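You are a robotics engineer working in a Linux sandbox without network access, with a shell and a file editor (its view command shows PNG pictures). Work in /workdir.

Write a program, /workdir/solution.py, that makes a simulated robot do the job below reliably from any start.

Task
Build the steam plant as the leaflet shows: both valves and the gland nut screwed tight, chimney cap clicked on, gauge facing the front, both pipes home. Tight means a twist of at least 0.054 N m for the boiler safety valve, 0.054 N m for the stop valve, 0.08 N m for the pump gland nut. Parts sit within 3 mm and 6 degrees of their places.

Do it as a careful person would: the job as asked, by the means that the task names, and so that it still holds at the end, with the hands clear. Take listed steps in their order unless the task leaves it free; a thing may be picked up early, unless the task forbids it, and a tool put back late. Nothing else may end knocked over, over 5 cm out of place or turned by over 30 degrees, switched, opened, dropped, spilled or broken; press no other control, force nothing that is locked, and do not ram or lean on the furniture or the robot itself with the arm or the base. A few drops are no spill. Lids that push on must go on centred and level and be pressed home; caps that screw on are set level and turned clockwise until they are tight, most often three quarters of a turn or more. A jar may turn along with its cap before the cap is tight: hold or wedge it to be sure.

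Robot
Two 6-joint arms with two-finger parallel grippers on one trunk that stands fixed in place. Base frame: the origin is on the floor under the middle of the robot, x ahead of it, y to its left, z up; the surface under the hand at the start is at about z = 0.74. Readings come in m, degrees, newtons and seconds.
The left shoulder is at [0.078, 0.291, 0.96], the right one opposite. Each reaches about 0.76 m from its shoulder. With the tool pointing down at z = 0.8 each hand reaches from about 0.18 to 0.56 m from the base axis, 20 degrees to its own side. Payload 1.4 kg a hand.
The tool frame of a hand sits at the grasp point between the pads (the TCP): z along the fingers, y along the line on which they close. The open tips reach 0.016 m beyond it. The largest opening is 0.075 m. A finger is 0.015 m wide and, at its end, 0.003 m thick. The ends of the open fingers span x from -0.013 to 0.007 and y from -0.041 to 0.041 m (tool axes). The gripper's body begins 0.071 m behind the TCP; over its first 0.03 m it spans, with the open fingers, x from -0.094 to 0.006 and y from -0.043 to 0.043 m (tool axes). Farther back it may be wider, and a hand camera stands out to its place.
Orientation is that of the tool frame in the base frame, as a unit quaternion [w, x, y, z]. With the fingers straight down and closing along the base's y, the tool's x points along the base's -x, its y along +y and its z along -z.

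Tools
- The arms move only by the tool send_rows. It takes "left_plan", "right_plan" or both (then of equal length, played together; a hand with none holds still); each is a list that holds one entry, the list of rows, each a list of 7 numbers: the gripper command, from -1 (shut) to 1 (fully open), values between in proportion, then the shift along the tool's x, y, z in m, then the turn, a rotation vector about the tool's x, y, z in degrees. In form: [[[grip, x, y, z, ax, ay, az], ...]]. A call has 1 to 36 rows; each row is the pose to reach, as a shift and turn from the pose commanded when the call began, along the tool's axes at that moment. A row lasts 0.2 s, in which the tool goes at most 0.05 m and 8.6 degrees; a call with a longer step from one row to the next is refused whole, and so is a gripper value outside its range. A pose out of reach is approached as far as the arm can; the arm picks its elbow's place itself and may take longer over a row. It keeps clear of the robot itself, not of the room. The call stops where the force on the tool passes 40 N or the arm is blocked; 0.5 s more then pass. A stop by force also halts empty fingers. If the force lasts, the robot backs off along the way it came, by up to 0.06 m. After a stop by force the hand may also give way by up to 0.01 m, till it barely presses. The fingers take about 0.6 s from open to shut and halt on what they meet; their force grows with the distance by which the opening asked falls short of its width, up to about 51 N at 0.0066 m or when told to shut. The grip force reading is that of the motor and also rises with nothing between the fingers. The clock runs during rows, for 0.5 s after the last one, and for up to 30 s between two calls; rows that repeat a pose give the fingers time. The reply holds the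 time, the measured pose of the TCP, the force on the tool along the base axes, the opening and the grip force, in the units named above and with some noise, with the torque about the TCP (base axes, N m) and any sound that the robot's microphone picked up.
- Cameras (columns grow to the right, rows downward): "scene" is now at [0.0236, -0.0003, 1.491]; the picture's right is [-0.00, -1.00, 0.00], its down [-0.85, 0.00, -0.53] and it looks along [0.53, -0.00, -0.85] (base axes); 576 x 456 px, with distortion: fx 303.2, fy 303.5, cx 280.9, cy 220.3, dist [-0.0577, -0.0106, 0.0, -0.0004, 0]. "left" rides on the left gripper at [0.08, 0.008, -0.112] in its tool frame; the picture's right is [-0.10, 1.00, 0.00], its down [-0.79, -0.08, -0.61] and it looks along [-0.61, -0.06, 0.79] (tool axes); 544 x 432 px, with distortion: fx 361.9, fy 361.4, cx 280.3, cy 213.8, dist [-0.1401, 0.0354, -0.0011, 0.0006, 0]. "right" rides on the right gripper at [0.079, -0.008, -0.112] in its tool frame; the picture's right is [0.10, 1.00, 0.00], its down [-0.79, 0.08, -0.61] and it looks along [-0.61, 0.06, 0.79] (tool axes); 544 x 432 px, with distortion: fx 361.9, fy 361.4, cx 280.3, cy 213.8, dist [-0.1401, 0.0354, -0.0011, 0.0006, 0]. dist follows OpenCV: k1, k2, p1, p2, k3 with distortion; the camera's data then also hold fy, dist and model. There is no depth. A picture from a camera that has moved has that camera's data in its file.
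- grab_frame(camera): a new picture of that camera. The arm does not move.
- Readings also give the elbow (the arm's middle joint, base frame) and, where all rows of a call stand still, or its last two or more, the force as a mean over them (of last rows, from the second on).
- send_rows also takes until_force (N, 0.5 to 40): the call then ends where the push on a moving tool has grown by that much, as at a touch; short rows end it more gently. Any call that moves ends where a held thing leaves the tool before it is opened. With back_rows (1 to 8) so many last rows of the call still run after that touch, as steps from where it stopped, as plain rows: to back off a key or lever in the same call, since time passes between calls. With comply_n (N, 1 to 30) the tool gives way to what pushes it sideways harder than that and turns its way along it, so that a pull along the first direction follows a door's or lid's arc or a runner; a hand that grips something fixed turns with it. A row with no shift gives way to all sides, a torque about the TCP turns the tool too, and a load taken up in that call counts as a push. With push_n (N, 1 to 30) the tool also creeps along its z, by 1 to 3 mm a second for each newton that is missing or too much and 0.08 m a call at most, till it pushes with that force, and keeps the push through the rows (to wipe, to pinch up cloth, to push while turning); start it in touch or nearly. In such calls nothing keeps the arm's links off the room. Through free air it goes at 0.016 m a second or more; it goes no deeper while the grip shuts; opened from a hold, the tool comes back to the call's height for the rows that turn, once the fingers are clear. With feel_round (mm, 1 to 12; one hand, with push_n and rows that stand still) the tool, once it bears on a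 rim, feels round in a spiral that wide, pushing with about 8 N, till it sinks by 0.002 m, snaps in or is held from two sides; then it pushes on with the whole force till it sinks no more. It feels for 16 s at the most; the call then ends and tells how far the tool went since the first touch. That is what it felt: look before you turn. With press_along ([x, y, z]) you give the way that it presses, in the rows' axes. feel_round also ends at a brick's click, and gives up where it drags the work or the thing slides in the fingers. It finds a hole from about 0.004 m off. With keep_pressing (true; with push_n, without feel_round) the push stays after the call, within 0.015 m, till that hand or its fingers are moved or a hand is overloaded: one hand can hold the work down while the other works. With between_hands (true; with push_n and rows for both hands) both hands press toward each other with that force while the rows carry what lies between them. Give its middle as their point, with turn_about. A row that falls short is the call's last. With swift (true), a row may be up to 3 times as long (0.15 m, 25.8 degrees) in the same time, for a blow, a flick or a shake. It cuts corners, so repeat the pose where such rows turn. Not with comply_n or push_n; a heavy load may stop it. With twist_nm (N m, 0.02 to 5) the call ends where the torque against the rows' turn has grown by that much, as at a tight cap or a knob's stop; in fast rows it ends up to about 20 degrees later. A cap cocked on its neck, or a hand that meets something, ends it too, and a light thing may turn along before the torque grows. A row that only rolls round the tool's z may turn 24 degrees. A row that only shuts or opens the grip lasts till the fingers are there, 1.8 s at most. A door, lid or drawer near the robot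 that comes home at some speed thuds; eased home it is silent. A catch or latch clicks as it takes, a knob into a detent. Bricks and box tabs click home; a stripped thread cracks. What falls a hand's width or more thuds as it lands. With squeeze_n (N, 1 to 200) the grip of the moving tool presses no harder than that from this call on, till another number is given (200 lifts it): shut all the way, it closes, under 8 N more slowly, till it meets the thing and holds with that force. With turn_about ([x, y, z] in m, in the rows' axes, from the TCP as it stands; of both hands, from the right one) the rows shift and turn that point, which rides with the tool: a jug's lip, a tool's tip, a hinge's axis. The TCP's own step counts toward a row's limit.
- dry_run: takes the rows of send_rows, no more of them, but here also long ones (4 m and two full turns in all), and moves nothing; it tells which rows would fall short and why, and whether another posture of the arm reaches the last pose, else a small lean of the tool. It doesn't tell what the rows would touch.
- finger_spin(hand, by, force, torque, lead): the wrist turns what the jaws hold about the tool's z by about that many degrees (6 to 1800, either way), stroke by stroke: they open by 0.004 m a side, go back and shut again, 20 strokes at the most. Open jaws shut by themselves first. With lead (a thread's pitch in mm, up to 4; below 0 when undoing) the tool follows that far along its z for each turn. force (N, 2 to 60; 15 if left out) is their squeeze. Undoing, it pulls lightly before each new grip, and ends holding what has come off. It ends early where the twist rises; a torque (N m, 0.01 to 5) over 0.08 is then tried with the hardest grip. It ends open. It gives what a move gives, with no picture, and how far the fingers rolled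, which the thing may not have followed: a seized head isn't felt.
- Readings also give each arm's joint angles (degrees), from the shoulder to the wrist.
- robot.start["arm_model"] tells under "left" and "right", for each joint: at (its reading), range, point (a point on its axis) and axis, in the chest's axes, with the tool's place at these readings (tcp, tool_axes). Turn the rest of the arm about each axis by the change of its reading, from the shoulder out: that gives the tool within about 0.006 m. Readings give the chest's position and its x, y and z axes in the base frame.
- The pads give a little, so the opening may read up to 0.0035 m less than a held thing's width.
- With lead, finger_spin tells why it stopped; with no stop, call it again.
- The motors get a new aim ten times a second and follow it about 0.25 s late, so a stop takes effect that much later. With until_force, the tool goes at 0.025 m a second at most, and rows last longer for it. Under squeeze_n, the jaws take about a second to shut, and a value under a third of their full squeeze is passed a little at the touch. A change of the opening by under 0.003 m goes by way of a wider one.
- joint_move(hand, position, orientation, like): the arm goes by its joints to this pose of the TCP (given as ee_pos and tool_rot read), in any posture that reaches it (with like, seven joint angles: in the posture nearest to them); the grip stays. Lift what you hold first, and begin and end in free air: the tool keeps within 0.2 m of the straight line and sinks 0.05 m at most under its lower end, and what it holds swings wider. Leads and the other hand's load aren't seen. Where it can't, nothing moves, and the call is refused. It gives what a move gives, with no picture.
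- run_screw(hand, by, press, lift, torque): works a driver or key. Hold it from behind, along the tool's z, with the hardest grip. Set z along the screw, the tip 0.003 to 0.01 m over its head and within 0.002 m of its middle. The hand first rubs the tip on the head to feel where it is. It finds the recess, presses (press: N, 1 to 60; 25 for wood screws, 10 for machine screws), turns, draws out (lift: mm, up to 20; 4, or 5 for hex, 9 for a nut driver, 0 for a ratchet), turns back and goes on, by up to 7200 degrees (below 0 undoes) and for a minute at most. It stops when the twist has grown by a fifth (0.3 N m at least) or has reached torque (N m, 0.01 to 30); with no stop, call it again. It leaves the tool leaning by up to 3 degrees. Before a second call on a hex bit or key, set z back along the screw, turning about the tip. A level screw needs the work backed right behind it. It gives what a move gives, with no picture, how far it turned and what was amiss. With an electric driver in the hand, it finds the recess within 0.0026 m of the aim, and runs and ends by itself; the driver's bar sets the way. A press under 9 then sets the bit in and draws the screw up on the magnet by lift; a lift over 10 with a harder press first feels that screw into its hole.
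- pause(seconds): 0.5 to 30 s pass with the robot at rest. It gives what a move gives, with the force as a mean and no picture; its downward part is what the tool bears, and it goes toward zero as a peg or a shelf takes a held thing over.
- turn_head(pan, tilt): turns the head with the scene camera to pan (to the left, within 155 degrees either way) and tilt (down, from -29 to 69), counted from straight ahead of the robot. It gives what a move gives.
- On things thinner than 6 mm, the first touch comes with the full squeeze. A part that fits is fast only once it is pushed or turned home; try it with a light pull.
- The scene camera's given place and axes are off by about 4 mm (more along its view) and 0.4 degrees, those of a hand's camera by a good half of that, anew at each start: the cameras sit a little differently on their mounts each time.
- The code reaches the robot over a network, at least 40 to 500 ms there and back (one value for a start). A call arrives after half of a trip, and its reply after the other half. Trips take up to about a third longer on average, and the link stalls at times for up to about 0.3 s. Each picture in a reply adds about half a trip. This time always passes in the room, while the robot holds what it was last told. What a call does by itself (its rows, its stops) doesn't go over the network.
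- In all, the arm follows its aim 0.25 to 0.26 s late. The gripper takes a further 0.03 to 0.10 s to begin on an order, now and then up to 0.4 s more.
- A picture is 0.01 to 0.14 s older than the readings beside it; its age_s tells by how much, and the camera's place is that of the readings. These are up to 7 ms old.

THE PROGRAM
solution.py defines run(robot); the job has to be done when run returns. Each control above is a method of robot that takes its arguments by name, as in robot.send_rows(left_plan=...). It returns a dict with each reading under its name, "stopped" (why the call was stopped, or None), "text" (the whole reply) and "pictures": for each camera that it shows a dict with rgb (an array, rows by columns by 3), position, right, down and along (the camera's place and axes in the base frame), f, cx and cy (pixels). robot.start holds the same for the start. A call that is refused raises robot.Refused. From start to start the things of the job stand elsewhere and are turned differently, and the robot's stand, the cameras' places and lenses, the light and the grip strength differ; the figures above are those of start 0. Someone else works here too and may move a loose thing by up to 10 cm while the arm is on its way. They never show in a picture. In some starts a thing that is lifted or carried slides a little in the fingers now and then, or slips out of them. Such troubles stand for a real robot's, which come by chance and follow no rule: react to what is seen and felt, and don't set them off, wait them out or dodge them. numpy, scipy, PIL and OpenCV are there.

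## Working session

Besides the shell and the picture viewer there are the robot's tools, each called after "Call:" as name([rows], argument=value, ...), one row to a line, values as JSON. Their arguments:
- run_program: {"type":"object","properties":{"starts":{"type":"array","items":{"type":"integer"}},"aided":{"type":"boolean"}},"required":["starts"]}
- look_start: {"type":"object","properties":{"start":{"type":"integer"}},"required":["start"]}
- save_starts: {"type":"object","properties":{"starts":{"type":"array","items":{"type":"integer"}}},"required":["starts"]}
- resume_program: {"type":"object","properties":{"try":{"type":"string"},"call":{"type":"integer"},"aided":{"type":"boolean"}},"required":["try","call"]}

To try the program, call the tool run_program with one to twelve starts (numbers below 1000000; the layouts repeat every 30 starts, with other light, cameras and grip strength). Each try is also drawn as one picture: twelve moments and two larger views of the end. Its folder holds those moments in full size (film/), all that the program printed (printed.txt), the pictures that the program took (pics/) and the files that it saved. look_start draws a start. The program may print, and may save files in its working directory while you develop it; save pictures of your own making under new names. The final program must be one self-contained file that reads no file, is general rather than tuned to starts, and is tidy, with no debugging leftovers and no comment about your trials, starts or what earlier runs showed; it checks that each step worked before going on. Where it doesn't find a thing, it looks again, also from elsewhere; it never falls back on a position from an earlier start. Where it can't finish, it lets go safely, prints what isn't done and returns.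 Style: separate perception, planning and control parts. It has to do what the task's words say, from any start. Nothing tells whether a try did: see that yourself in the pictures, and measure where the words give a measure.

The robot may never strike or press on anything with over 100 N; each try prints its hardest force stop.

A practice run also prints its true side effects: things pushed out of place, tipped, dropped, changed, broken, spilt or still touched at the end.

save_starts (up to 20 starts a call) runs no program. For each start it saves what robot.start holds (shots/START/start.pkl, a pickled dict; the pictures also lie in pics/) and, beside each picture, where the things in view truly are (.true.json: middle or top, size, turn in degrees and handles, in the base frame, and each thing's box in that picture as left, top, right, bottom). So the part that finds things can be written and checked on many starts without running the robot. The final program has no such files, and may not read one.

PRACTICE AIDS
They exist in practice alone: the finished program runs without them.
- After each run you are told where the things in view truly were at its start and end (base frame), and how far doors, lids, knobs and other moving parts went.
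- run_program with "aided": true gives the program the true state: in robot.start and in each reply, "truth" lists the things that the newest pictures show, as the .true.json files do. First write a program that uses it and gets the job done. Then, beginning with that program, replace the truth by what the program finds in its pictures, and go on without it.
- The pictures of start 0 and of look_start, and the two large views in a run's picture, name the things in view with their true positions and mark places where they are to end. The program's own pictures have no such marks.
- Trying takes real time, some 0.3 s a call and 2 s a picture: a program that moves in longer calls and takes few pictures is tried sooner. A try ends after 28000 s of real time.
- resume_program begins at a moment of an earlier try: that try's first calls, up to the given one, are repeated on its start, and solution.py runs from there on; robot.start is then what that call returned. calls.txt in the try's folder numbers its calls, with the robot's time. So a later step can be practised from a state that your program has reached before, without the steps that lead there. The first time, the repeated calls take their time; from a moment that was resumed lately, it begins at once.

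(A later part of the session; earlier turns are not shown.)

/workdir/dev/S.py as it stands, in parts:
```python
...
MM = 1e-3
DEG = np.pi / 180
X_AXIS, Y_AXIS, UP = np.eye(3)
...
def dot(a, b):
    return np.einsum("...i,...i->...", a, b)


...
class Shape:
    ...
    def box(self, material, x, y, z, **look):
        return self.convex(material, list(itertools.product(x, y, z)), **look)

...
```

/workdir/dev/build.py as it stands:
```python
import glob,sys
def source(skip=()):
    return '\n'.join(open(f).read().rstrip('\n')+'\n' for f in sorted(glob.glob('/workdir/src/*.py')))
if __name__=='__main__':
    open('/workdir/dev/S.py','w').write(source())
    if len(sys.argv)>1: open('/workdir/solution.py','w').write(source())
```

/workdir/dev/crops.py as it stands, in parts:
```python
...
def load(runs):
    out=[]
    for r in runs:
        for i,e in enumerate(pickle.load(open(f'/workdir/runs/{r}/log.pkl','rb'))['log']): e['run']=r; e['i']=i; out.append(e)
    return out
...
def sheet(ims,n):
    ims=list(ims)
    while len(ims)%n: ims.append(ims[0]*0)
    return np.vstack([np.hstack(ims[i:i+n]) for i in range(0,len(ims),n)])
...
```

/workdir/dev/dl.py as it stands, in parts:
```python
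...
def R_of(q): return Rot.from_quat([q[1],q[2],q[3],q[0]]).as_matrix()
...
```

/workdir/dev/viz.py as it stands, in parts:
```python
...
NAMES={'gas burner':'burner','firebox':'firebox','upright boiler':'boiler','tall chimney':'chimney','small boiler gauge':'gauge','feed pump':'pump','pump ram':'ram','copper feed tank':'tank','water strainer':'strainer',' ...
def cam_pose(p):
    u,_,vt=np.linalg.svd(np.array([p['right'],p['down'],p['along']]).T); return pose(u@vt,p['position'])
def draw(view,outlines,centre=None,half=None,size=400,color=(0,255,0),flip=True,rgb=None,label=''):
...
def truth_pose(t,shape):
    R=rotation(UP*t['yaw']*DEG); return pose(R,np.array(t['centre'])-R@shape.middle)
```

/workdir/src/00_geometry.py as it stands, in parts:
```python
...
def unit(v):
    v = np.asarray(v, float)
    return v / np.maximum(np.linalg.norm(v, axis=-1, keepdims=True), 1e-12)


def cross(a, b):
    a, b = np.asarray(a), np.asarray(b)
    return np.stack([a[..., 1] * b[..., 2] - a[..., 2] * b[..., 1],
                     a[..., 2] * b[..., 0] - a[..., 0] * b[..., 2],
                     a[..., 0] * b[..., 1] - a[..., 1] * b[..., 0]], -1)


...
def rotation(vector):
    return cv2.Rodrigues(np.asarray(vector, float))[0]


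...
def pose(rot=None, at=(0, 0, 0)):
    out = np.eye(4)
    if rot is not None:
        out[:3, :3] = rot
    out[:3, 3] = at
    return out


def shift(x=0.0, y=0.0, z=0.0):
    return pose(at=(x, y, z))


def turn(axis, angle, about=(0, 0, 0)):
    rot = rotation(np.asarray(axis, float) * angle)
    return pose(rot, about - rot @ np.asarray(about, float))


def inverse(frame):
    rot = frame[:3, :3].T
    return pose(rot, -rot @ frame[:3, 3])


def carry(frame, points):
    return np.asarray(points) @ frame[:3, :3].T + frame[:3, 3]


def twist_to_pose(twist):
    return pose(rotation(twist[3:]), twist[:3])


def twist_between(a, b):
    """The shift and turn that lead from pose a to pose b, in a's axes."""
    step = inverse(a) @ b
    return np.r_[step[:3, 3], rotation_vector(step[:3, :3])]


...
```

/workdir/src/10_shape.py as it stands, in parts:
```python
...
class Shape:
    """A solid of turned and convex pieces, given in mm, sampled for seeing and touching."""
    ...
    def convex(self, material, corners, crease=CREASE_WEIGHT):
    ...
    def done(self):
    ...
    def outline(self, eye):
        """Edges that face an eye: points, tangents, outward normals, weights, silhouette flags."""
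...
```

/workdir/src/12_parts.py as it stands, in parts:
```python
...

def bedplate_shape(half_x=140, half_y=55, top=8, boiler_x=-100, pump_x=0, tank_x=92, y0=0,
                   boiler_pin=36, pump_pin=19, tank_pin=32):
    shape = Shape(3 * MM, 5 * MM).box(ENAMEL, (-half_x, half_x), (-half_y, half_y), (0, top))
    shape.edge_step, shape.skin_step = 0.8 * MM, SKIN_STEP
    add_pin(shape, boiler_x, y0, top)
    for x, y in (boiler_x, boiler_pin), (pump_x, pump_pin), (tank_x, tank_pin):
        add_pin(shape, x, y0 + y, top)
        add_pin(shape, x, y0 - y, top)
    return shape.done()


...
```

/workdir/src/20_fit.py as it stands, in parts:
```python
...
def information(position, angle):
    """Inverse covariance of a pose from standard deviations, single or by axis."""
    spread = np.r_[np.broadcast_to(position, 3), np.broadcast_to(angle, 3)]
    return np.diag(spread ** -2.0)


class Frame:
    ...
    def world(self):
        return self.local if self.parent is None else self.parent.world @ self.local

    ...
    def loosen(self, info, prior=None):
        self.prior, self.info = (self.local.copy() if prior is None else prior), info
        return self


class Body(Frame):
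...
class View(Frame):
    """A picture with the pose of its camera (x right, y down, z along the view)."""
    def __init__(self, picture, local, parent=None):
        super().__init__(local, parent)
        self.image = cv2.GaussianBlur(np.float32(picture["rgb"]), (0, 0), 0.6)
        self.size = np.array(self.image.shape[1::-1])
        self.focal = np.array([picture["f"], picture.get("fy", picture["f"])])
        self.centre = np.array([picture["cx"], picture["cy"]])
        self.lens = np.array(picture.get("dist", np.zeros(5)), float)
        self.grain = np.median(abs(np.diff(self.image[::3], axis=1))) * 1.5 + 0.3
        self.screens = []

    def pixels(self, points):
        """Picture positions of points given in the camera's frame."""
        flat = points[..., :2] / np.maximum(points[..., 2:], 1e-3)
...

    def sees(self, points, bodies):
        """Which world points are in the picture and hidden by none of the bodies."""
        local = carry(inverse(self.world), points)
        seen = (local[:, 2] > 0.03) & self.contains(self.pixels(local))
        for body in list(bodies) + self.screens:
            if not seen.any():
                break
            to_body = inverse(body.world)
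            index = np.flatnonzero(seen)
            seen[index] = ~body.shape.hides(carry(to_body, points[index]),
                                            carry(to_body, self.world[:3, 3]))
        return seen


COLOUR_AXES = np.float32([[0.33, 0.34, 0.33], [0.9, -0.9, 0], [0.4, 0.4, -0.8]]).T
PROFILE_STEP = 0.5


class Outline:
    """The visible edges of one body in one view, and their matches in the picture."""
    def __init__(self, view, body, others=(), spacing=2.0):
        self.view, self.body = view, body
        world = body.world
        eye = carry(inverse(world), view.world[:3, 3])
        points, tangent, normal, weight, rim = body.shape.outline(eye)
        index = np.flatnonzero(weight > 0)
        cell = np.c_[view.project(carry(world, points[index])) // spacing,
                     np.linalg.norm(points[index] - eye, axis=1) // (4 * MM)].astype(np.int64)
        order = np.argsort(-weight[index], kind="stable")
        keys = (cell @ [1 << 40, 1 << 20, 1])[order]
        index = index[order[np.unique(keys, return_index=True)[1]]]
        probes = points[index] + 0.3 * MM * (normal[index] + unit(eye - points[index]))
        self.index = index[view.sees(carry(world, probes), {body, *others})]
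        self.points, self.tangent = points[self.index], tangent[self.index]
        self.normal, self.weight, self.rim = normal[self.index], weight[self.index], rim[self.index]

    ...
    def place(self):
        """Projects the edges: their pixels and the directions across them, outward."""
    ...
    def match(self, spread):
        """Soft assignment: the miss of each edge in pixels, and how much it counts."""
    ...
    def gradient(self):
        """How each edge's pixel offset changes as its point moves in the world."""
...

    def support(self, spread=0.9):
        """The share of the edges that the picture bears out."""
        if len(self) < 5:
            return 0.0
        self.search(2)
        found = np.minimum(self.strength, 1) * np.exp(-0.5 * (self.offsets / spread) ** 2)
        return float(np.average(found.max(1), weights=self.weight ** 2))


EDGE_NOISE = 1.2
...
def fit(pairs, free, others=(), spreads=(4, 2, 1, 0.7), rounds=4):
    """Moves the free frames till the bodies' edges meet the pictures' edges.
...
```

View /tmp/a.png

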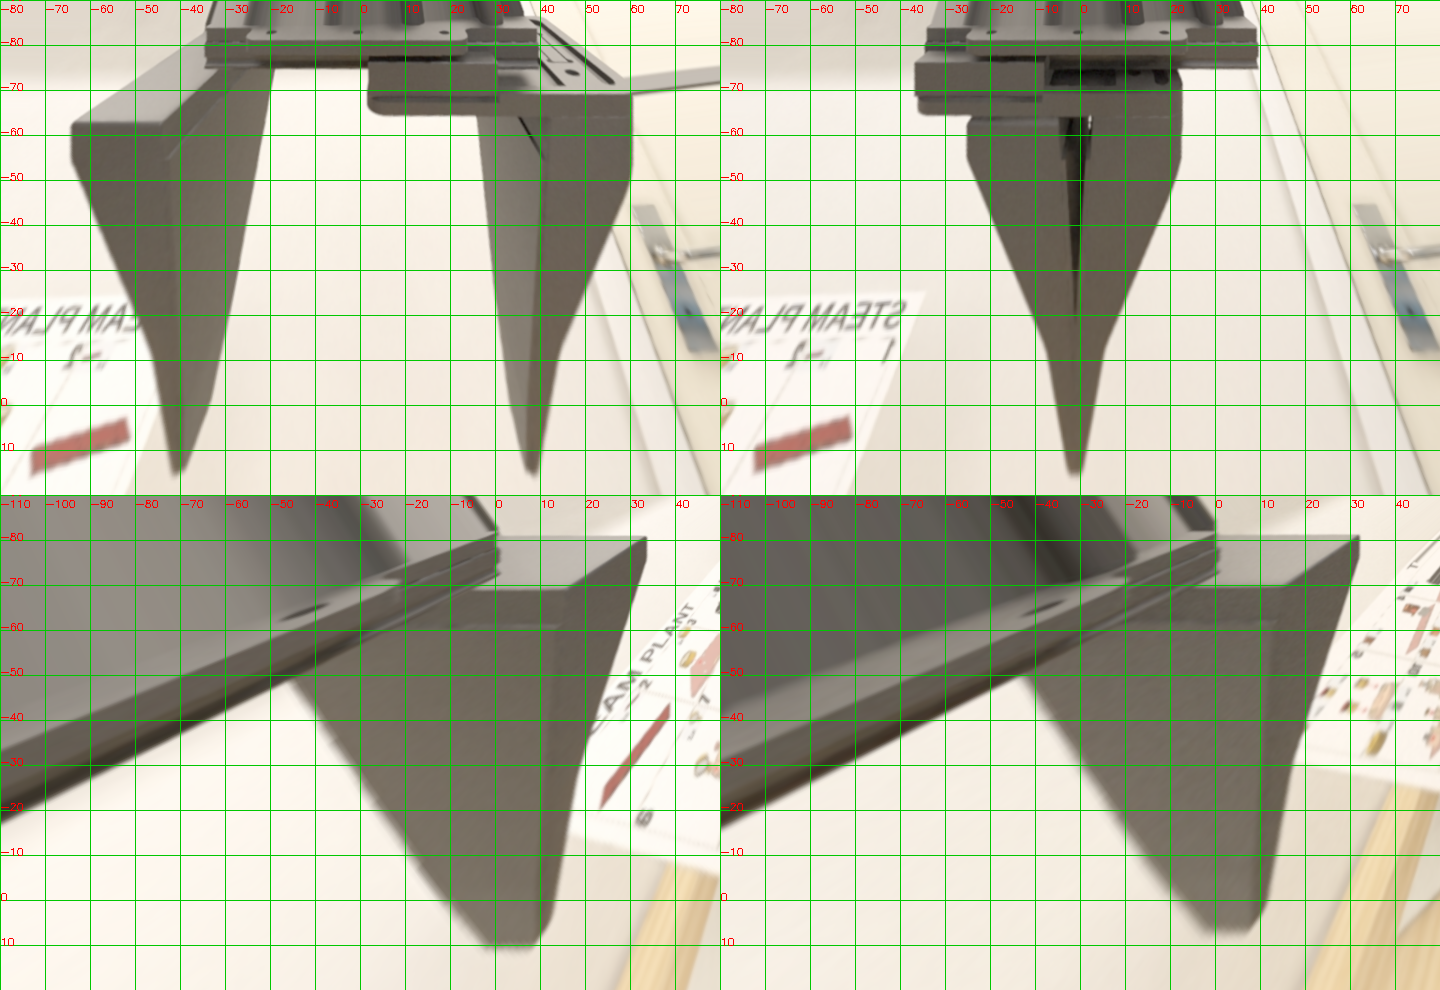

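```bash
cd /workdir; cat > src/14_hand_shape.py <<'E'

# The gripper in its tool frame; a finger's y counts outward from its pad.

def finger_shape(side, tip=15.7, tip_back=-4, tip_thick=2, tip_front=5, front=6.5, waist=-12,
                 waist_back=-23, waist_thick=6.5, heel=-55, heel_back=-62, heel_thick=24, recess=2.5,
                 root=-63):
    def section(z, back, face, inner, outer):
        return [(x, side * y, z) for x in (back, face) for y in (inner, outer)]

    middle = section(waist, waist_back, front, 0, waist_thick)
    shape = Shape(1.5 * MM, 4 * MM)
    shape.convex(BLACK, section(tip, tip_back, tip_front, 0, tip_thick) + middle, crease=0)
    shape.convex(BLACK, middle + section(heel, heel_back, front, recess, heel_thick)
                 + section(root, heel_back - 8, front, recess, heel_thick), crease=0)
    return shape.done()


def slider_shape(side):
    return Shape(5 * MM, 6 * MM).box(BLACK, (-94, 7), (-37 * side, 24 * side), (-73, -63)).done()


def palm_shape():
    shape = Shape(5 * MM, 6 * MM).box(BLACK, (-94, 7), (-43, 43), (-101, -71))
    shape.convex(BLACK, [(-44 + 36 * np.cos(a), 36 * np.sin(a), z) for z in (-101, -200)
                         for a in np.arange(8) * np.pi / 4])
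    return shape.done()

E
python3 - <<'E'
p='/workdir/src/20_fit.py'; s=open(p).read()
s=s.replace('''        self.screens = []

''','''        self.screens = []
        self._edge_maps = {}

''')
s=s.replace('''    def sees(self, points, bodies):''','''    def edge_maps(self, blur):
        """For each of a few directions, how near a picture edge across that direction lies."""
        if blur not in self._edge_maps:
            colour = self.image @ COLOUR_AXES
            dx, dy = (cv2.Sobel(colour, cv2.CV_32F, *d) / 8 for d in ((1, 0), (0, 1)))
            xx, yy, xy = dot(dx, dx), dot(dy, dy), dot(dx, dy)
            angle, size = 0.5 * np.arctan2(2 * xy, xx - yy), np.sqrt(xx + yy)
            ratio = size / (2.0 * self.grain + 0.035 * colour[..., 0])
            crest = (size / (cv2.dilate(size, np.ones((3, 3))) + 1e-6)) ** 4
            strength = crest * ratio ** 3 / (1 + ratio ** 3)
            maps = []
            for direction in np.arange(DIRECTIONS) * np.pi / DIRECTIONS:
                layer = np.float32(strength * np.cos(angle - direction) ** 10)
                near = np.minimum(cv2.GaussianBlur(layer, (0, 0), blur) * 1.6 * blur, 1)
                maps.append(near - 0.6 * cv2.blur(near, (int(8 * blur) + 1,) * 2))
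            self._edge_maps[blur] = np.pad(np.float32(maps), [(0, 0)] + [(MAP_MARGIN,) * 2] * 2)
        return self._edge_maps[blur]

    def sees(self, points, bodies):''')
s=s.replace('''PROFILE_STEP = 0.5
''','''PROFILE_STEP = 0.5
DIRECTIONS = 8
MAP_MARGIN = 80
''')
s=s.replace('''    def support(self, spread=0.9):''','''    def slide(self, reach, blur):
        """Summed edge evidence for every shift of the whole outline by up to reach pixels."""
        self.place()
        maps, side = self.view.edge_maps(blur), 2 * reach + 1
        bins = np.round(np.arctan2(self.across[:, 1], self.across[:, 0]) / np.pi * DIRECTIONS)
        corners = np.round(self.pixels.clip(0, self.view.size - 1)).astype(int) + MAP_MARGIN - reach
        score = np.zeros((side, side), np.float32)
        for (u, v), layer, weight in zip(corners, bins.astype(int) % DIRECTIONS, self.weight):
            score += maps[layer, v:v + side, u:u + side] * np.float32(weight)
        return score

    def support(self, spread=0.9):''')
s+='''

def best_shift(score):
    row, column = np.unravel_index(score.argmax(), score.shape)
    return np.array([column, row]) - len(score) // 2
'''
open(p,'w').write(s)
E
python3 dev/build.py
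cat > dev/reg.py <<'E'
"""register logged hand pictures against the true scene"""
from viz import *
from dl import R_of
import pickle,time
HOLD=[(-65,-100),(-10,-100),(40,-100),(92,-100),(128,-100),(-200,-30)]
def shapes():
    d={n:getattr(S,n+'_shape')() for n in list(NAMES.values())+['board','bedplate','holder','palm']}
    for s in(1,-1): d['finger',s]=S.finger_shape(s); d['slider',s]=S.slider_shape(s)
    return d
def scene(e,first,SH):
    c=np.array(first['truth']['wide copper pipe']['centre']); R=rotation(-UP*90*DEG)
    B=[Body('board',SH['board'],pose(R,[c[0]+.1,c[1]+.015,.74])),Body('bedplate',SH['bedplate'],pose(R,[c[0]+.135,c[1]+.015,.749]))]
    for x,y in HOLD: B.append(Body('holder',SH['holder'],B[0].world@shift(x*MM,y*MM,9*MM)))
    for k,t in e['truth'].items():
        if k in NAMES and t['tilt']==0: B.append(Body(NAMES[k],SH[NAMES[k]],truth_pose(t,SH[NAMES[k]])))
    return B
def hand_view(e,SH):
    h=e['cam']; T=pose(R_of(e['state'][h+'_tool_rot']),e['state'][h+'_ee_pos']); C=cam_pose(e['pic'])
    v=View(e['pic'],C); g=e['state'][h+'_finger_gap']/2; m=inverse(C)@T
    v.screens=[Body('palm',SH['palm'],m,v)]+[Body(n,SH[n,s],m@shift(y=s*g),v) for n in('finger','slider') for s in(1,-1)]
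    return v
def register(v,B):
    v.loosen(information(8*MM,3*DEG))
    best=None; C=v.local.copy()
    for roll in(-3,0,3):
        v.local=C@turn(UP,roll*DEG)
        sc=sum(o.slide(45,3.0) for o in(Outline(v,b,B,4) for b in B) if len(o)>3)
        if np.isscalar(sc): return None
        if best is None or sc.max()>best[0]: best=(sc.max(),v.local.copy(),best_shift(sc))
    d=best[2]/v.focal; v.local=best[1]@pose(rotation([d[1],-d[0],0]))
    o,c=fit([(v,b) for b in B],[v],B,spreads=(7,4,2,1,0.7))
    n=sum(len(x) for x in o.values())
    return o,c[0],sum(x.support()*len(x) for x in o.values())/max(n,1)
if __name__=='__main__':
    import sys
    SH=shapes()
    for run in sys.argv[1:]:
        L=load([run]); out={}
        for e in L:
            if e['cam']=='scene' or e['tag'] in('leaf','grip','self'): continue
            v=hand_view(e,SH); B=scene(e,L[0],SH); r=register(v,B)
            if r: out[e['i']]=(v.local,r[1],r[2])
        pickle.dump(out,open(f'/workdir/runs/{run}/reg.pkl','wb'))
        print(run,len(out),np.percentile([x[2] for x in out.values()],[10,30,50,70,90]))
E
sed -i 's/boiler_x=-100, pump_x=0, tank_x=92/boiler_x=-98, pump_x=10, tank_x=98/' src/12_parts.py; python3 dev/build.py
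cd dev; time (python3 reg.py 008_start15 008_start21 009_start0 & python3 reg.py 008_start16 008_start24 009_start16; wait)
cat > /tmp/t.py <<'E'
import sys,time; sys.path.insert(0,'/workdir/dev')
from reg import *
SH=shapes(); ims=[]
for run,ids in(('008_start21',(22,38,48)),('008_start15',(12,49,69))):
    L=load([run]); G=pickle.load(open(f'/workdir/runs/{run}/reg.pkl','rb'))
    for i in ids:
        e=L[i]; v=hand_view(e,SH); v.local=G[i][0]; B=scene(e,L[0],SH)
        O=[Outline(v,b,B) for b in B]; sc=v.screens; v.screens=[]; O+=[Outline(v,b,sc) for b in sc]
        ims.append(draw(v,O,size=750,label=f'{G[i][2]:.2f}'))
cv2.imwrite('/tmp/a.png',sheet(ims,2))
E
python3 /tmp/t.py
```

```text
008_start16 77 [0.53 0.59 0.64 0.68 0.73]
008_start24 78 [0.48 0.54 0.58 0.63 0.71]
009_start16 25 [0.57 0.58 0.59 0.6  0.6 ]
008_start15 76 [0.48 0.55 0.59 0.63 0.69]
008_start21 75 [0.43 0.57 0.65 0.67 0.72]
009_start0 25 [0.52 0.53 0.53 0.53 0.54]
real	0m56.243s
user	1m42.309s
sys	0m4.152s
```

View /tmp/a.png

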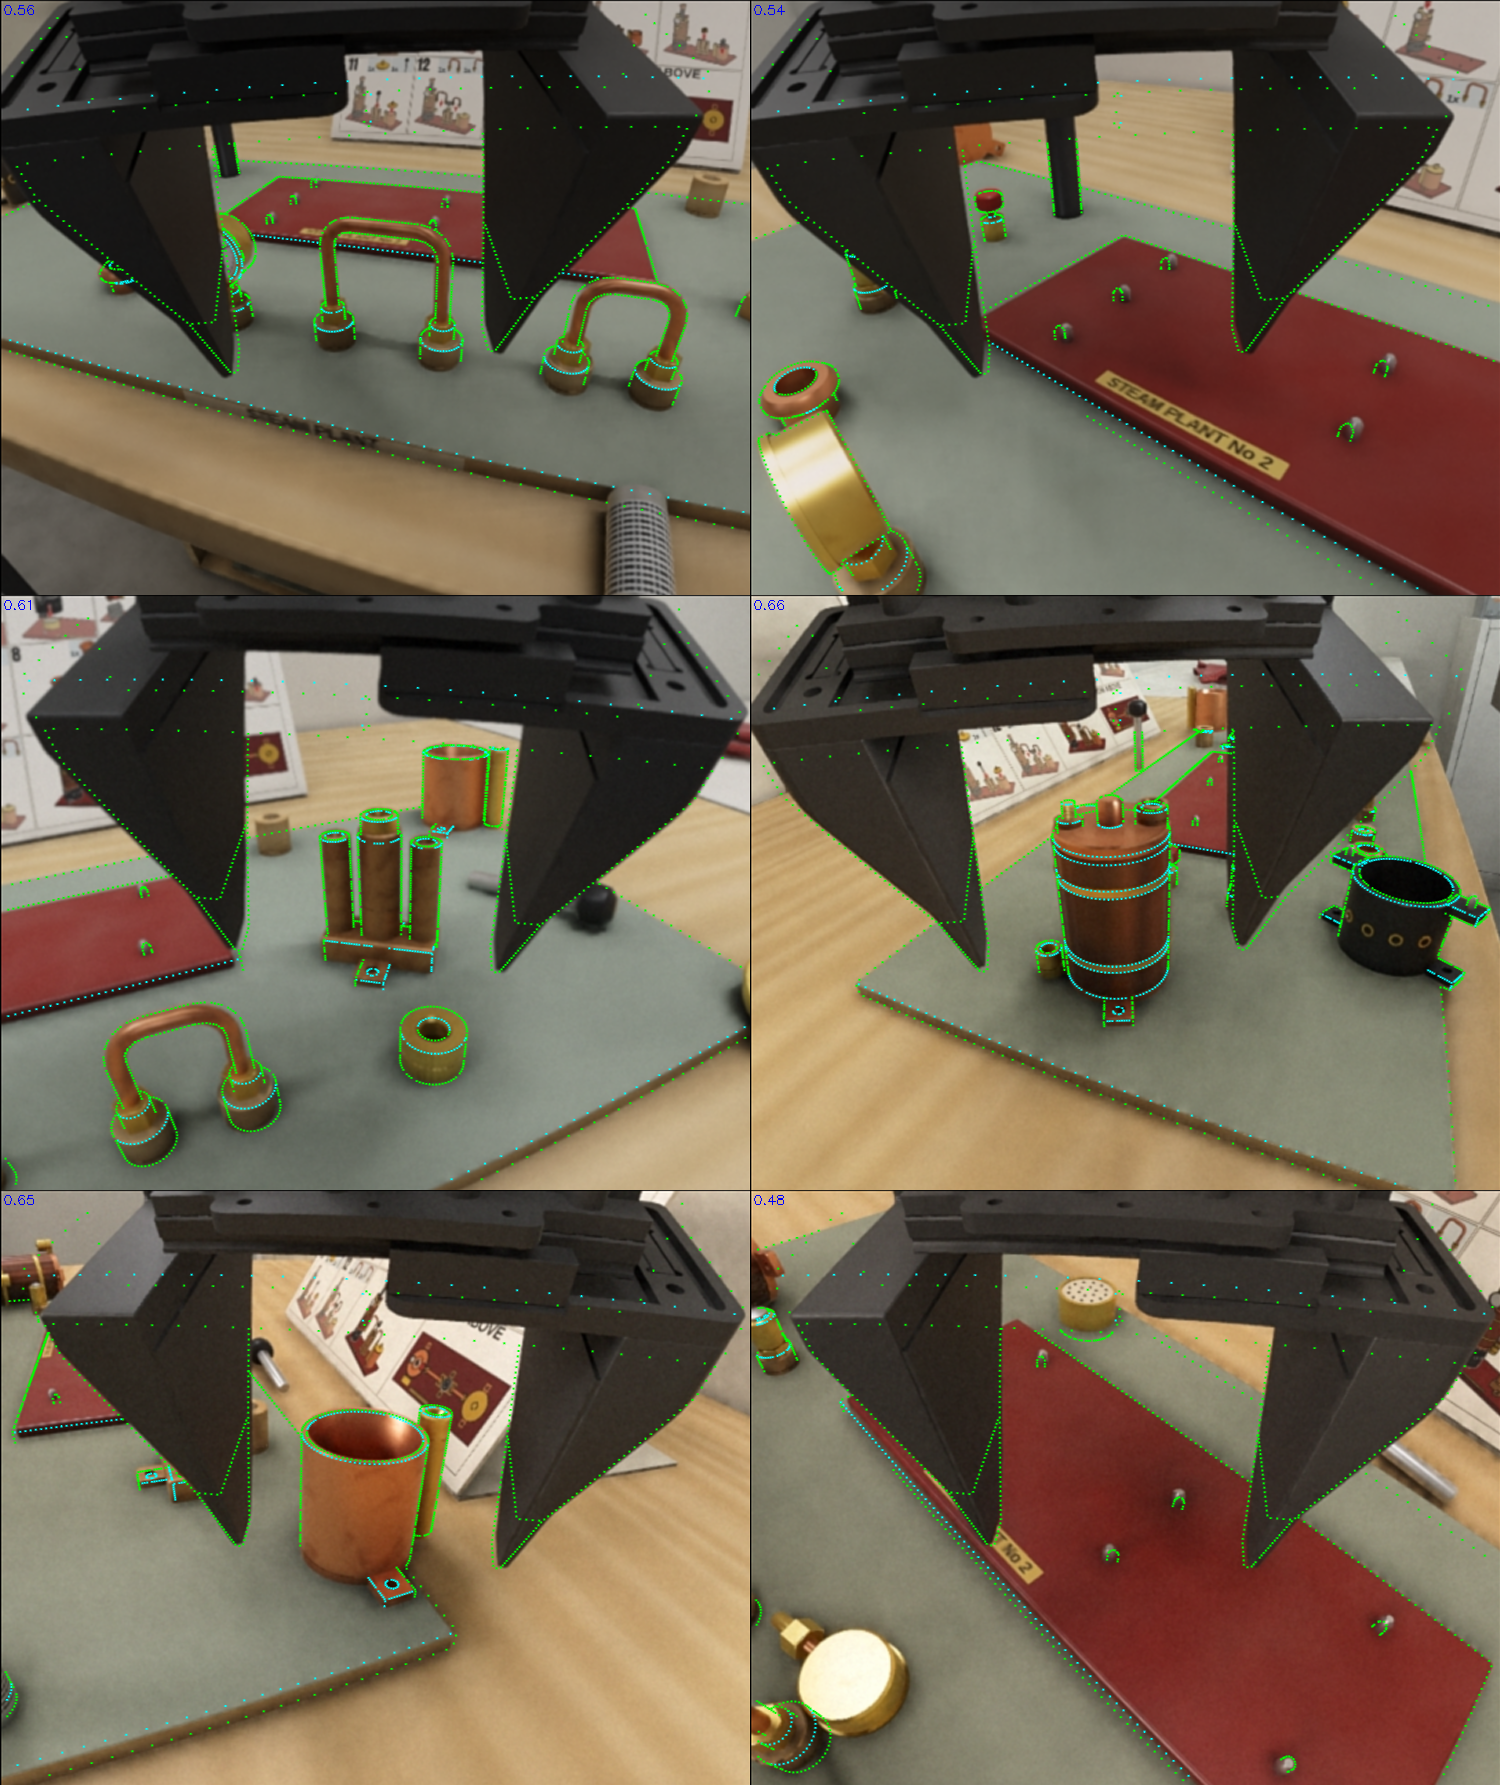

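```bash
cd /workdir; python3 - <<'E'
p='/workdir/src/20_fit.py'; s=open(p).read()
s=s.replace("probes = points[index] + 0.3 * MM * (normal[index] + unit(eye - points[index]))","probes = points[index] + 0.25 * MM * normal[index] + MM * unit(eye - points[index])")
open(p,'w').write(s)
p='/workdir/src/14_hand_shape.py'; s=open(p).read()
a=s.index('def finger_shape'); b=s.index('def slider_shape')
s=s[:a]+'''def finger_shape(side, tip=15.7, tip_back=-4, tip_thick=2, front=6.5, waist=-12, waist_thick=6.5,
                 heel=-55, heel_back=-62, heel_thick=24, recess=2.5, root=-63):
    def section(z, inner, outer):
        back = tip_back + (heel_back - tip_back) * (z - tip) / (heel - tip)
        return [(x, side * y, z) for x in (back, front) for y in (inner, outer)]

    def line(z, z0, y0, z1, y1):
        return y0 + (y1 - y0) * (z - z0) / (z1 - z0)

    shape = Shape(1.5 * MM, 4 * MM)
    shape.convex(BLACK, section(tip, 0, tip_thick) + section(
        waist - 4, 0, line(waist - 4, tip, tip_thick, waist, waist_thick)), crease=0)
    shape.convex(BLACK, section(waist + 4, 0.3, line(waist + 4, waist, waist_thick, heel, heel_thick))
                 + section(heel, recess, heel_thick) + section(root, recess, heel_thick), crease=0)
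    return shape.done()


'''+s[b:]
open(p,'w').write(s)
E
sed -i 's/boiler_x=-98, pump_x=10, tank_x=98, y0=0/boiler_x=-98, pump_x=10, tank_x=98, y0=3/' src/12_parts.py
python3 dev/build.py
cat > dev/tune.py <<'E'
"""bundle adjustment of shape parameters; rewrites defaults in src"""
from reg import *
import inspect,re,sys
FIX={'board':['half_x','half_y','top'],'bedplate':['half_x','half_y']}
def defaults(n): return {k:p.default for k,p in inspect.signature(getattr(S,n+'_shape')).parameters.items() if p.default is not inspect._empty}
def perturbed(n,P,k,base,*a):
    for d in(1e-3,-1e-3,3e-3):
        s=getattr(S,n+'_shape')(*a,**{**P,k:P[k]+d})
        if len(s.limbs)==len(base.limbs):
            j=cKDTree(np.c_[s.edges[:,:3],abs(s.edges[:,3:6])*1e-3,(s.edges[:,6:9]+s.edges[:,9:12])*1e-3]).query(np.c_[base.edges[:,:3],abs(base.edges[:,3:6])*1e-3,(base.edges[:,6:9]+base.edges[:,9:12])*1e-3])
            if j[0].max()<2e-5: s.edges=s.edges[j[1]]; return s,d
    return None
def write(n,P):
    for f in('12_parts','14_hand_shape'):
        p=f'/workdir/src/{f}.py'; s=open(p).read()
        if f'def {n}_shape(' not in s: continue
        a=s.index(f'def {n}_shape('); b=s.index('):\n',a); h=s[a:b]
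        for k,v in P.items(): h=re.sub(rf'(?<![a-z_]){k}=-?[0-9.]+',f'{k}={round(float(v),1):g}',h)
        open(p,'w').write(s[:a]+h+s[b:])
if __name__=='__main__':
    names=list(NAMES.values())+['bedplate','holder']
    P={n:defaults(n) for n in names}; P0={n:dict(P[n]) for n in names}
    keys=[(n,k) for n in names for k in P[n] if k not in FIX.get(n,[])]; KI={k:i for i,k in enumerate(keys)}
    runs=sys.argv[2:]; SH=shapes(); data=[]; inst={}
    for run in runs:
        L=load([run]); G=pickle.load(open(f'/workdir/runs/{run}/reg.pkl','rb'))
        for i,g in G.items():
            if g[2]<0.45 or (L[i]['tag']=='step' and i%6): continue
            B=[]
            for b in scene(L[i],L[0],SH):
                key=(run,b.name,tuple(b.local.round(4).ravel()))
                if key not in inst:
                    inst[key]=b; b.loosen(information([.35*MM,.35*MM,.2*MM],[.15*DEG,.15*DEG,.6*DEG]) if b.name not in('board','bedplate','holder') else information(.01*MM,.01*DEG) if b.name!='holder' else information([1*MM,1*MM,.05*MM],.01*DEG)); b.slot=len(keys)+6*(len(inst)-1)
                B.append(inst[key])
            data.append([L[i],g[0],B])
    N=len(keys)+6*len(inst); print(len(data),N)
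    for spread in eval(sys.argv[1]):
        for n in names: SH[n]=getattr(S,n+'_shape')(**P[n])
        for b in inst.values(): b.shape=SH[b.name]
        PS={(n,k):perturbed(n,P[n],k,SH[n]) for n,k in keys}
        H=np.zeros((N,N)); g=np.zeros(N); sup=[]
        for d in data:
            e,C,B=d; v=hand_view(e,SH); v.loosen(information(8*MM,3*DEG)); v.local=C
            O,_=fit([(v,b) for b in B],[v],B,spreads=(max(spread,1.2),spread),rounds=2); d[1]=v.local
            Hc=v.info.copy(); gc=np.zeros(6); W=np.zeros((N,6))
            for (_,b),o in O.items():
                if len(o)<5: continue
                m,w=o.match(spread); gr=o.gradient(); X=carry(b.world,o.points); w=w/EDGE_NOISE**2
                def J6(F): l=gr@F[:3,:3]; return np.c_[l,cross(carry(inverse(F),X),l)]
                Jc=-J6(v.world); cols=[J6(b.world)]; idx=list(range(b.slot,b.slot+6)); eye=carry(inverse(b.world),v.world[:3,3]); gl=gr@b.world[:3,:3]
                if np.linalg.norm(eye)<0.3:
                  for k in P.get(b.name,[]):
                    if PS.get((b.name,k)): s,dd=PS[b.name,k]; cols.append(dot(s.outline(eye)[0][o.index]-o.points,gl)[:,None]/dd); idx.append(KI[b.name,k])
                J=np.hstack(cols); H[np.ix_(idx,idx)]+=(J.T*w)@J; g[idx]+=(J.T*w)@m; W[idx]+=(J.T*w)@Jc; Hc+=(Jc.T*w)@Jc; gc+=(Jc.T*w)@m
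                sup.append((w.sum()*EDGE_NOISE**2,o.weight.sum()))
            nz=np.flatnonzero(abs(W).sum(1)); K=W[nz]@np.linalg.inv(Hc); H[np.ix_(nz,nz)]-=K@W[nz].T; g[nz]-=K@gc
        for (n,k),i in KI.items(): H[i,i]+=4; g[i]-=4*(P[n][k]-P0[n][k])
        for b in inst.values(): s=slice(b.slot,b.slot+6); H[s,s]+=b.info*4; g[s]-=4*b.info@twist_between(b.prior,b.local)
        x=1.5*np.linalg.solve(H,g)
        for (n,k),i in KI.items(): P[n][k]+=x[i]
        for b in inst.values(): b.local=b.local@twist_to_pose(x[b.slot:b.slot+6])
        sup=np.sum(sup,0); print(spread,sup[0]/sup[1],abs(x[:len(keys)]).max(),[k for k in PS if not PS[k]],flush=True)
    for n in names: print(n,' '.join(f'{k}={v:.1f}' for k,v in P[n].items())); write(n,P[n])
    print([np.round(carry(inverse(inst[k0].world),b.local[:3,3])*1e3,1).tolist() for k,b in inst.items() for k0 in inst if k0[:2]==(k[0],'board') and b.name=='holder' and k[0]==runs[0]])
    for run in runs:
        G=pickle.load(open(f'/workdir/runs/{run}/reg.pkl','rb'))
        for e,C,B in data:
            if e['run']==run: G[e['i']]=(C,)+G[e['i']][1:]
        pickle.dump(G,open(f'/workdir/runs/{run}/reg.pkl','wb'))
E
cd dev; time python3 tune.py "(3,2.5,2,1.5,1.2,1)" 008_start15 008_start21 008_start16 008_start24 009_start0; python3 build.py
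```

```text
288 838
3 0.5258186945515126 2.9810437550230278 []
2.5 0.5411108497092454 0.9979106276207804 []
2 0.5685464251920592 2.119580440470651 []
1.5 0.6085394305947313 1.3130203003146175 []
1.2 0.641771292338804 1.5028845243082496 []
1 0.658071188141161 0.5236545764770161 []
burner radius=16.9 face=14.8 top=17.4
firebox radius=28.1 bore=24.9 top=44.9 hole=36.5 reach=42.5 lug=5.0 half_width=6.8
boiler radius=28.0 foot=5.1 band_a=20.5 band_b=62.7 band=4.4 rim=81.9 shoulder=86.8 crown=87.6 hole=36.0 reach=42.7 lug=4.4 half_width=7.1 spigot=6.0 spigot_top=99.8 bush_x=-19.5 bush=7.3 bush_top=96.3 stud_x=19.5 stud=2.9 stud_top=97.5 boss=6.9 boss_top=90.8 cup=6.6 cup_bore=4.7 pipe_x=37.8 pipe_low=0.1 pipe_top=15.9 gauge_y=-36.8 gauge_low=59.8 gauge_top=77.0
chimney radius=9.0 shoulder=66.5 spigot=7.3 top=74.7
gauge tip=3.2 seat=10.6 nut=5.8 nut_top=18.1 stem=2.3 centre=39.3 case=14.8 bezel=15.9 dial=13.8 front=7.0 back=6.5
pump half_x=26.4 half_y=11.4 base=13.4 hole=19.0 reach=25.8 lug=4.5 half_width=6.9 barrel=9.5 barrel_top=65.6 neck=7.8 neck_bore=5.8 top=72.5 column=6.7 column_x=20.0 column_top=61.5 column_bore=4.8
ram rod=4.5 neck=65.0 waist=8.0 knob=12.0 knob_low=70.0 knob_high=78.0 brow=8.5 brow_z=84.0 top=86.0
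tank radius=24.8 bore=22.6 top=57.9 hole=32.1 reach=38.7 lug=5.0 half_width=6.7 column=6.7 column_x=-32.9 column_low=0.2 column_top=61.8 column_bore=4.6
strainer radius=9.0 foot=5.9 head=34.2 shoulder=40.2 knob=2.9 neck=42.2 top=42.5
lid plug=19.0 seat=7.3 radius=25.1 rim=8.7 knob=6.9 neck=15.5 top=26.8
wide_pipe half_span=24.1 top=60.0 bend=11.9 radius=2.9 nut=5.8 nut_top=17.6
narrow_pipe half_span=17.1 top=47.9 bend=11.9 radius=2.9 nut=5.8 nut_top=17.6
safety_valve thread=2.3 seat=11.7 nut=7.7 nut_top=13.1 body=7.8 body_top=27.5 cap=5.4 top=30.9
stop_valve body=6.6 body_top=14.6 stem=1.9 wheel=7.8 wheel_low=20.5 top=29.7
cap skirt=10.4 flare=9.5 brim=13.9 brim_low=11.1 brim_high=11.8 crown=11.6 bore=7.7 top=16.0
nut radius=11.7 bore=6.4 top=15.8
bedplate half_x=140.0 half_y=55.0 top=4.4 boiler_x=-95.5 pump_x=11.0 tank_x=98.7 y0=0.9 boiler_pin=36.1 pump_pin=19.3 tank_pin=32.6
holder radius=9.1 bore=4.1 top=11.3
[[-64.8, -99.3, 9.1], [-9.0, -100.0, 9.0], [39.0, -100.1, 9.0], [93.1, -99.9, 9.0], [127.2, -100.0, 9.0], [-200.2, -30.9, 8.9]]
real	1m30.297s
user	1m28.263s
sys	0m1.155s
```

```bash
cd /workdir; cat > dev/show.py <<'E'
from reg import *
import sys
SH=shapes(); ims=[]; D={}
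for spec in sys.argv[3:]:
    r,i,n=spec.split(':'); run={'0':'009_start0'}.get(r,'008_start'+r); i=int(i)
    if run not in D: D[run]=(load([run]),pickle.load(open(f'/workdir/runs/{run}/reg.pkl','rb')))
    L,G=D[run]; e=L[i]; v=hand_view(e,SH); v.local=G[i][0]; B=scene(e,L[0],SH)
    if n[0]=='@':
        b=B[1]; c=carry(b.world,np.array(eval(n[1:]))*MM); h=0.03; O=[Outline(v,b,B)]
    else:
        b=[x for x in B if x.name==n][0]; b.loosen(information(.5*MM,.5*DEG)); fit([(v,b)],[b],B,(2,1,.7)); c=b.middle; h=b.shape.radius*0.95
        O=[Outline(v,x,B,3) for x in B if x is b or x.name=='holder']
    ims.append(draw(v,O,c,h,int(sys.argv[1]),rgb=e['pic']['rgb'],label=spec))
cv2.imwrite('/tmp/a.png',sheet(ims,int(sys.argv[2])))
E
cd dev; python3 show.py 380 4 "21:38:@(-96,-25,8)" "21:46:@(98,-40,8)" "15:69:@(11,0,8)" 21:22:wide_pipe 21:26:safety_valve 21:30:stop_valve 21:17:gauge 15:32:cap 15:13:boiler 16:57:lid 24:60:strainer 21:48:pump
```

```text
(no output)
```

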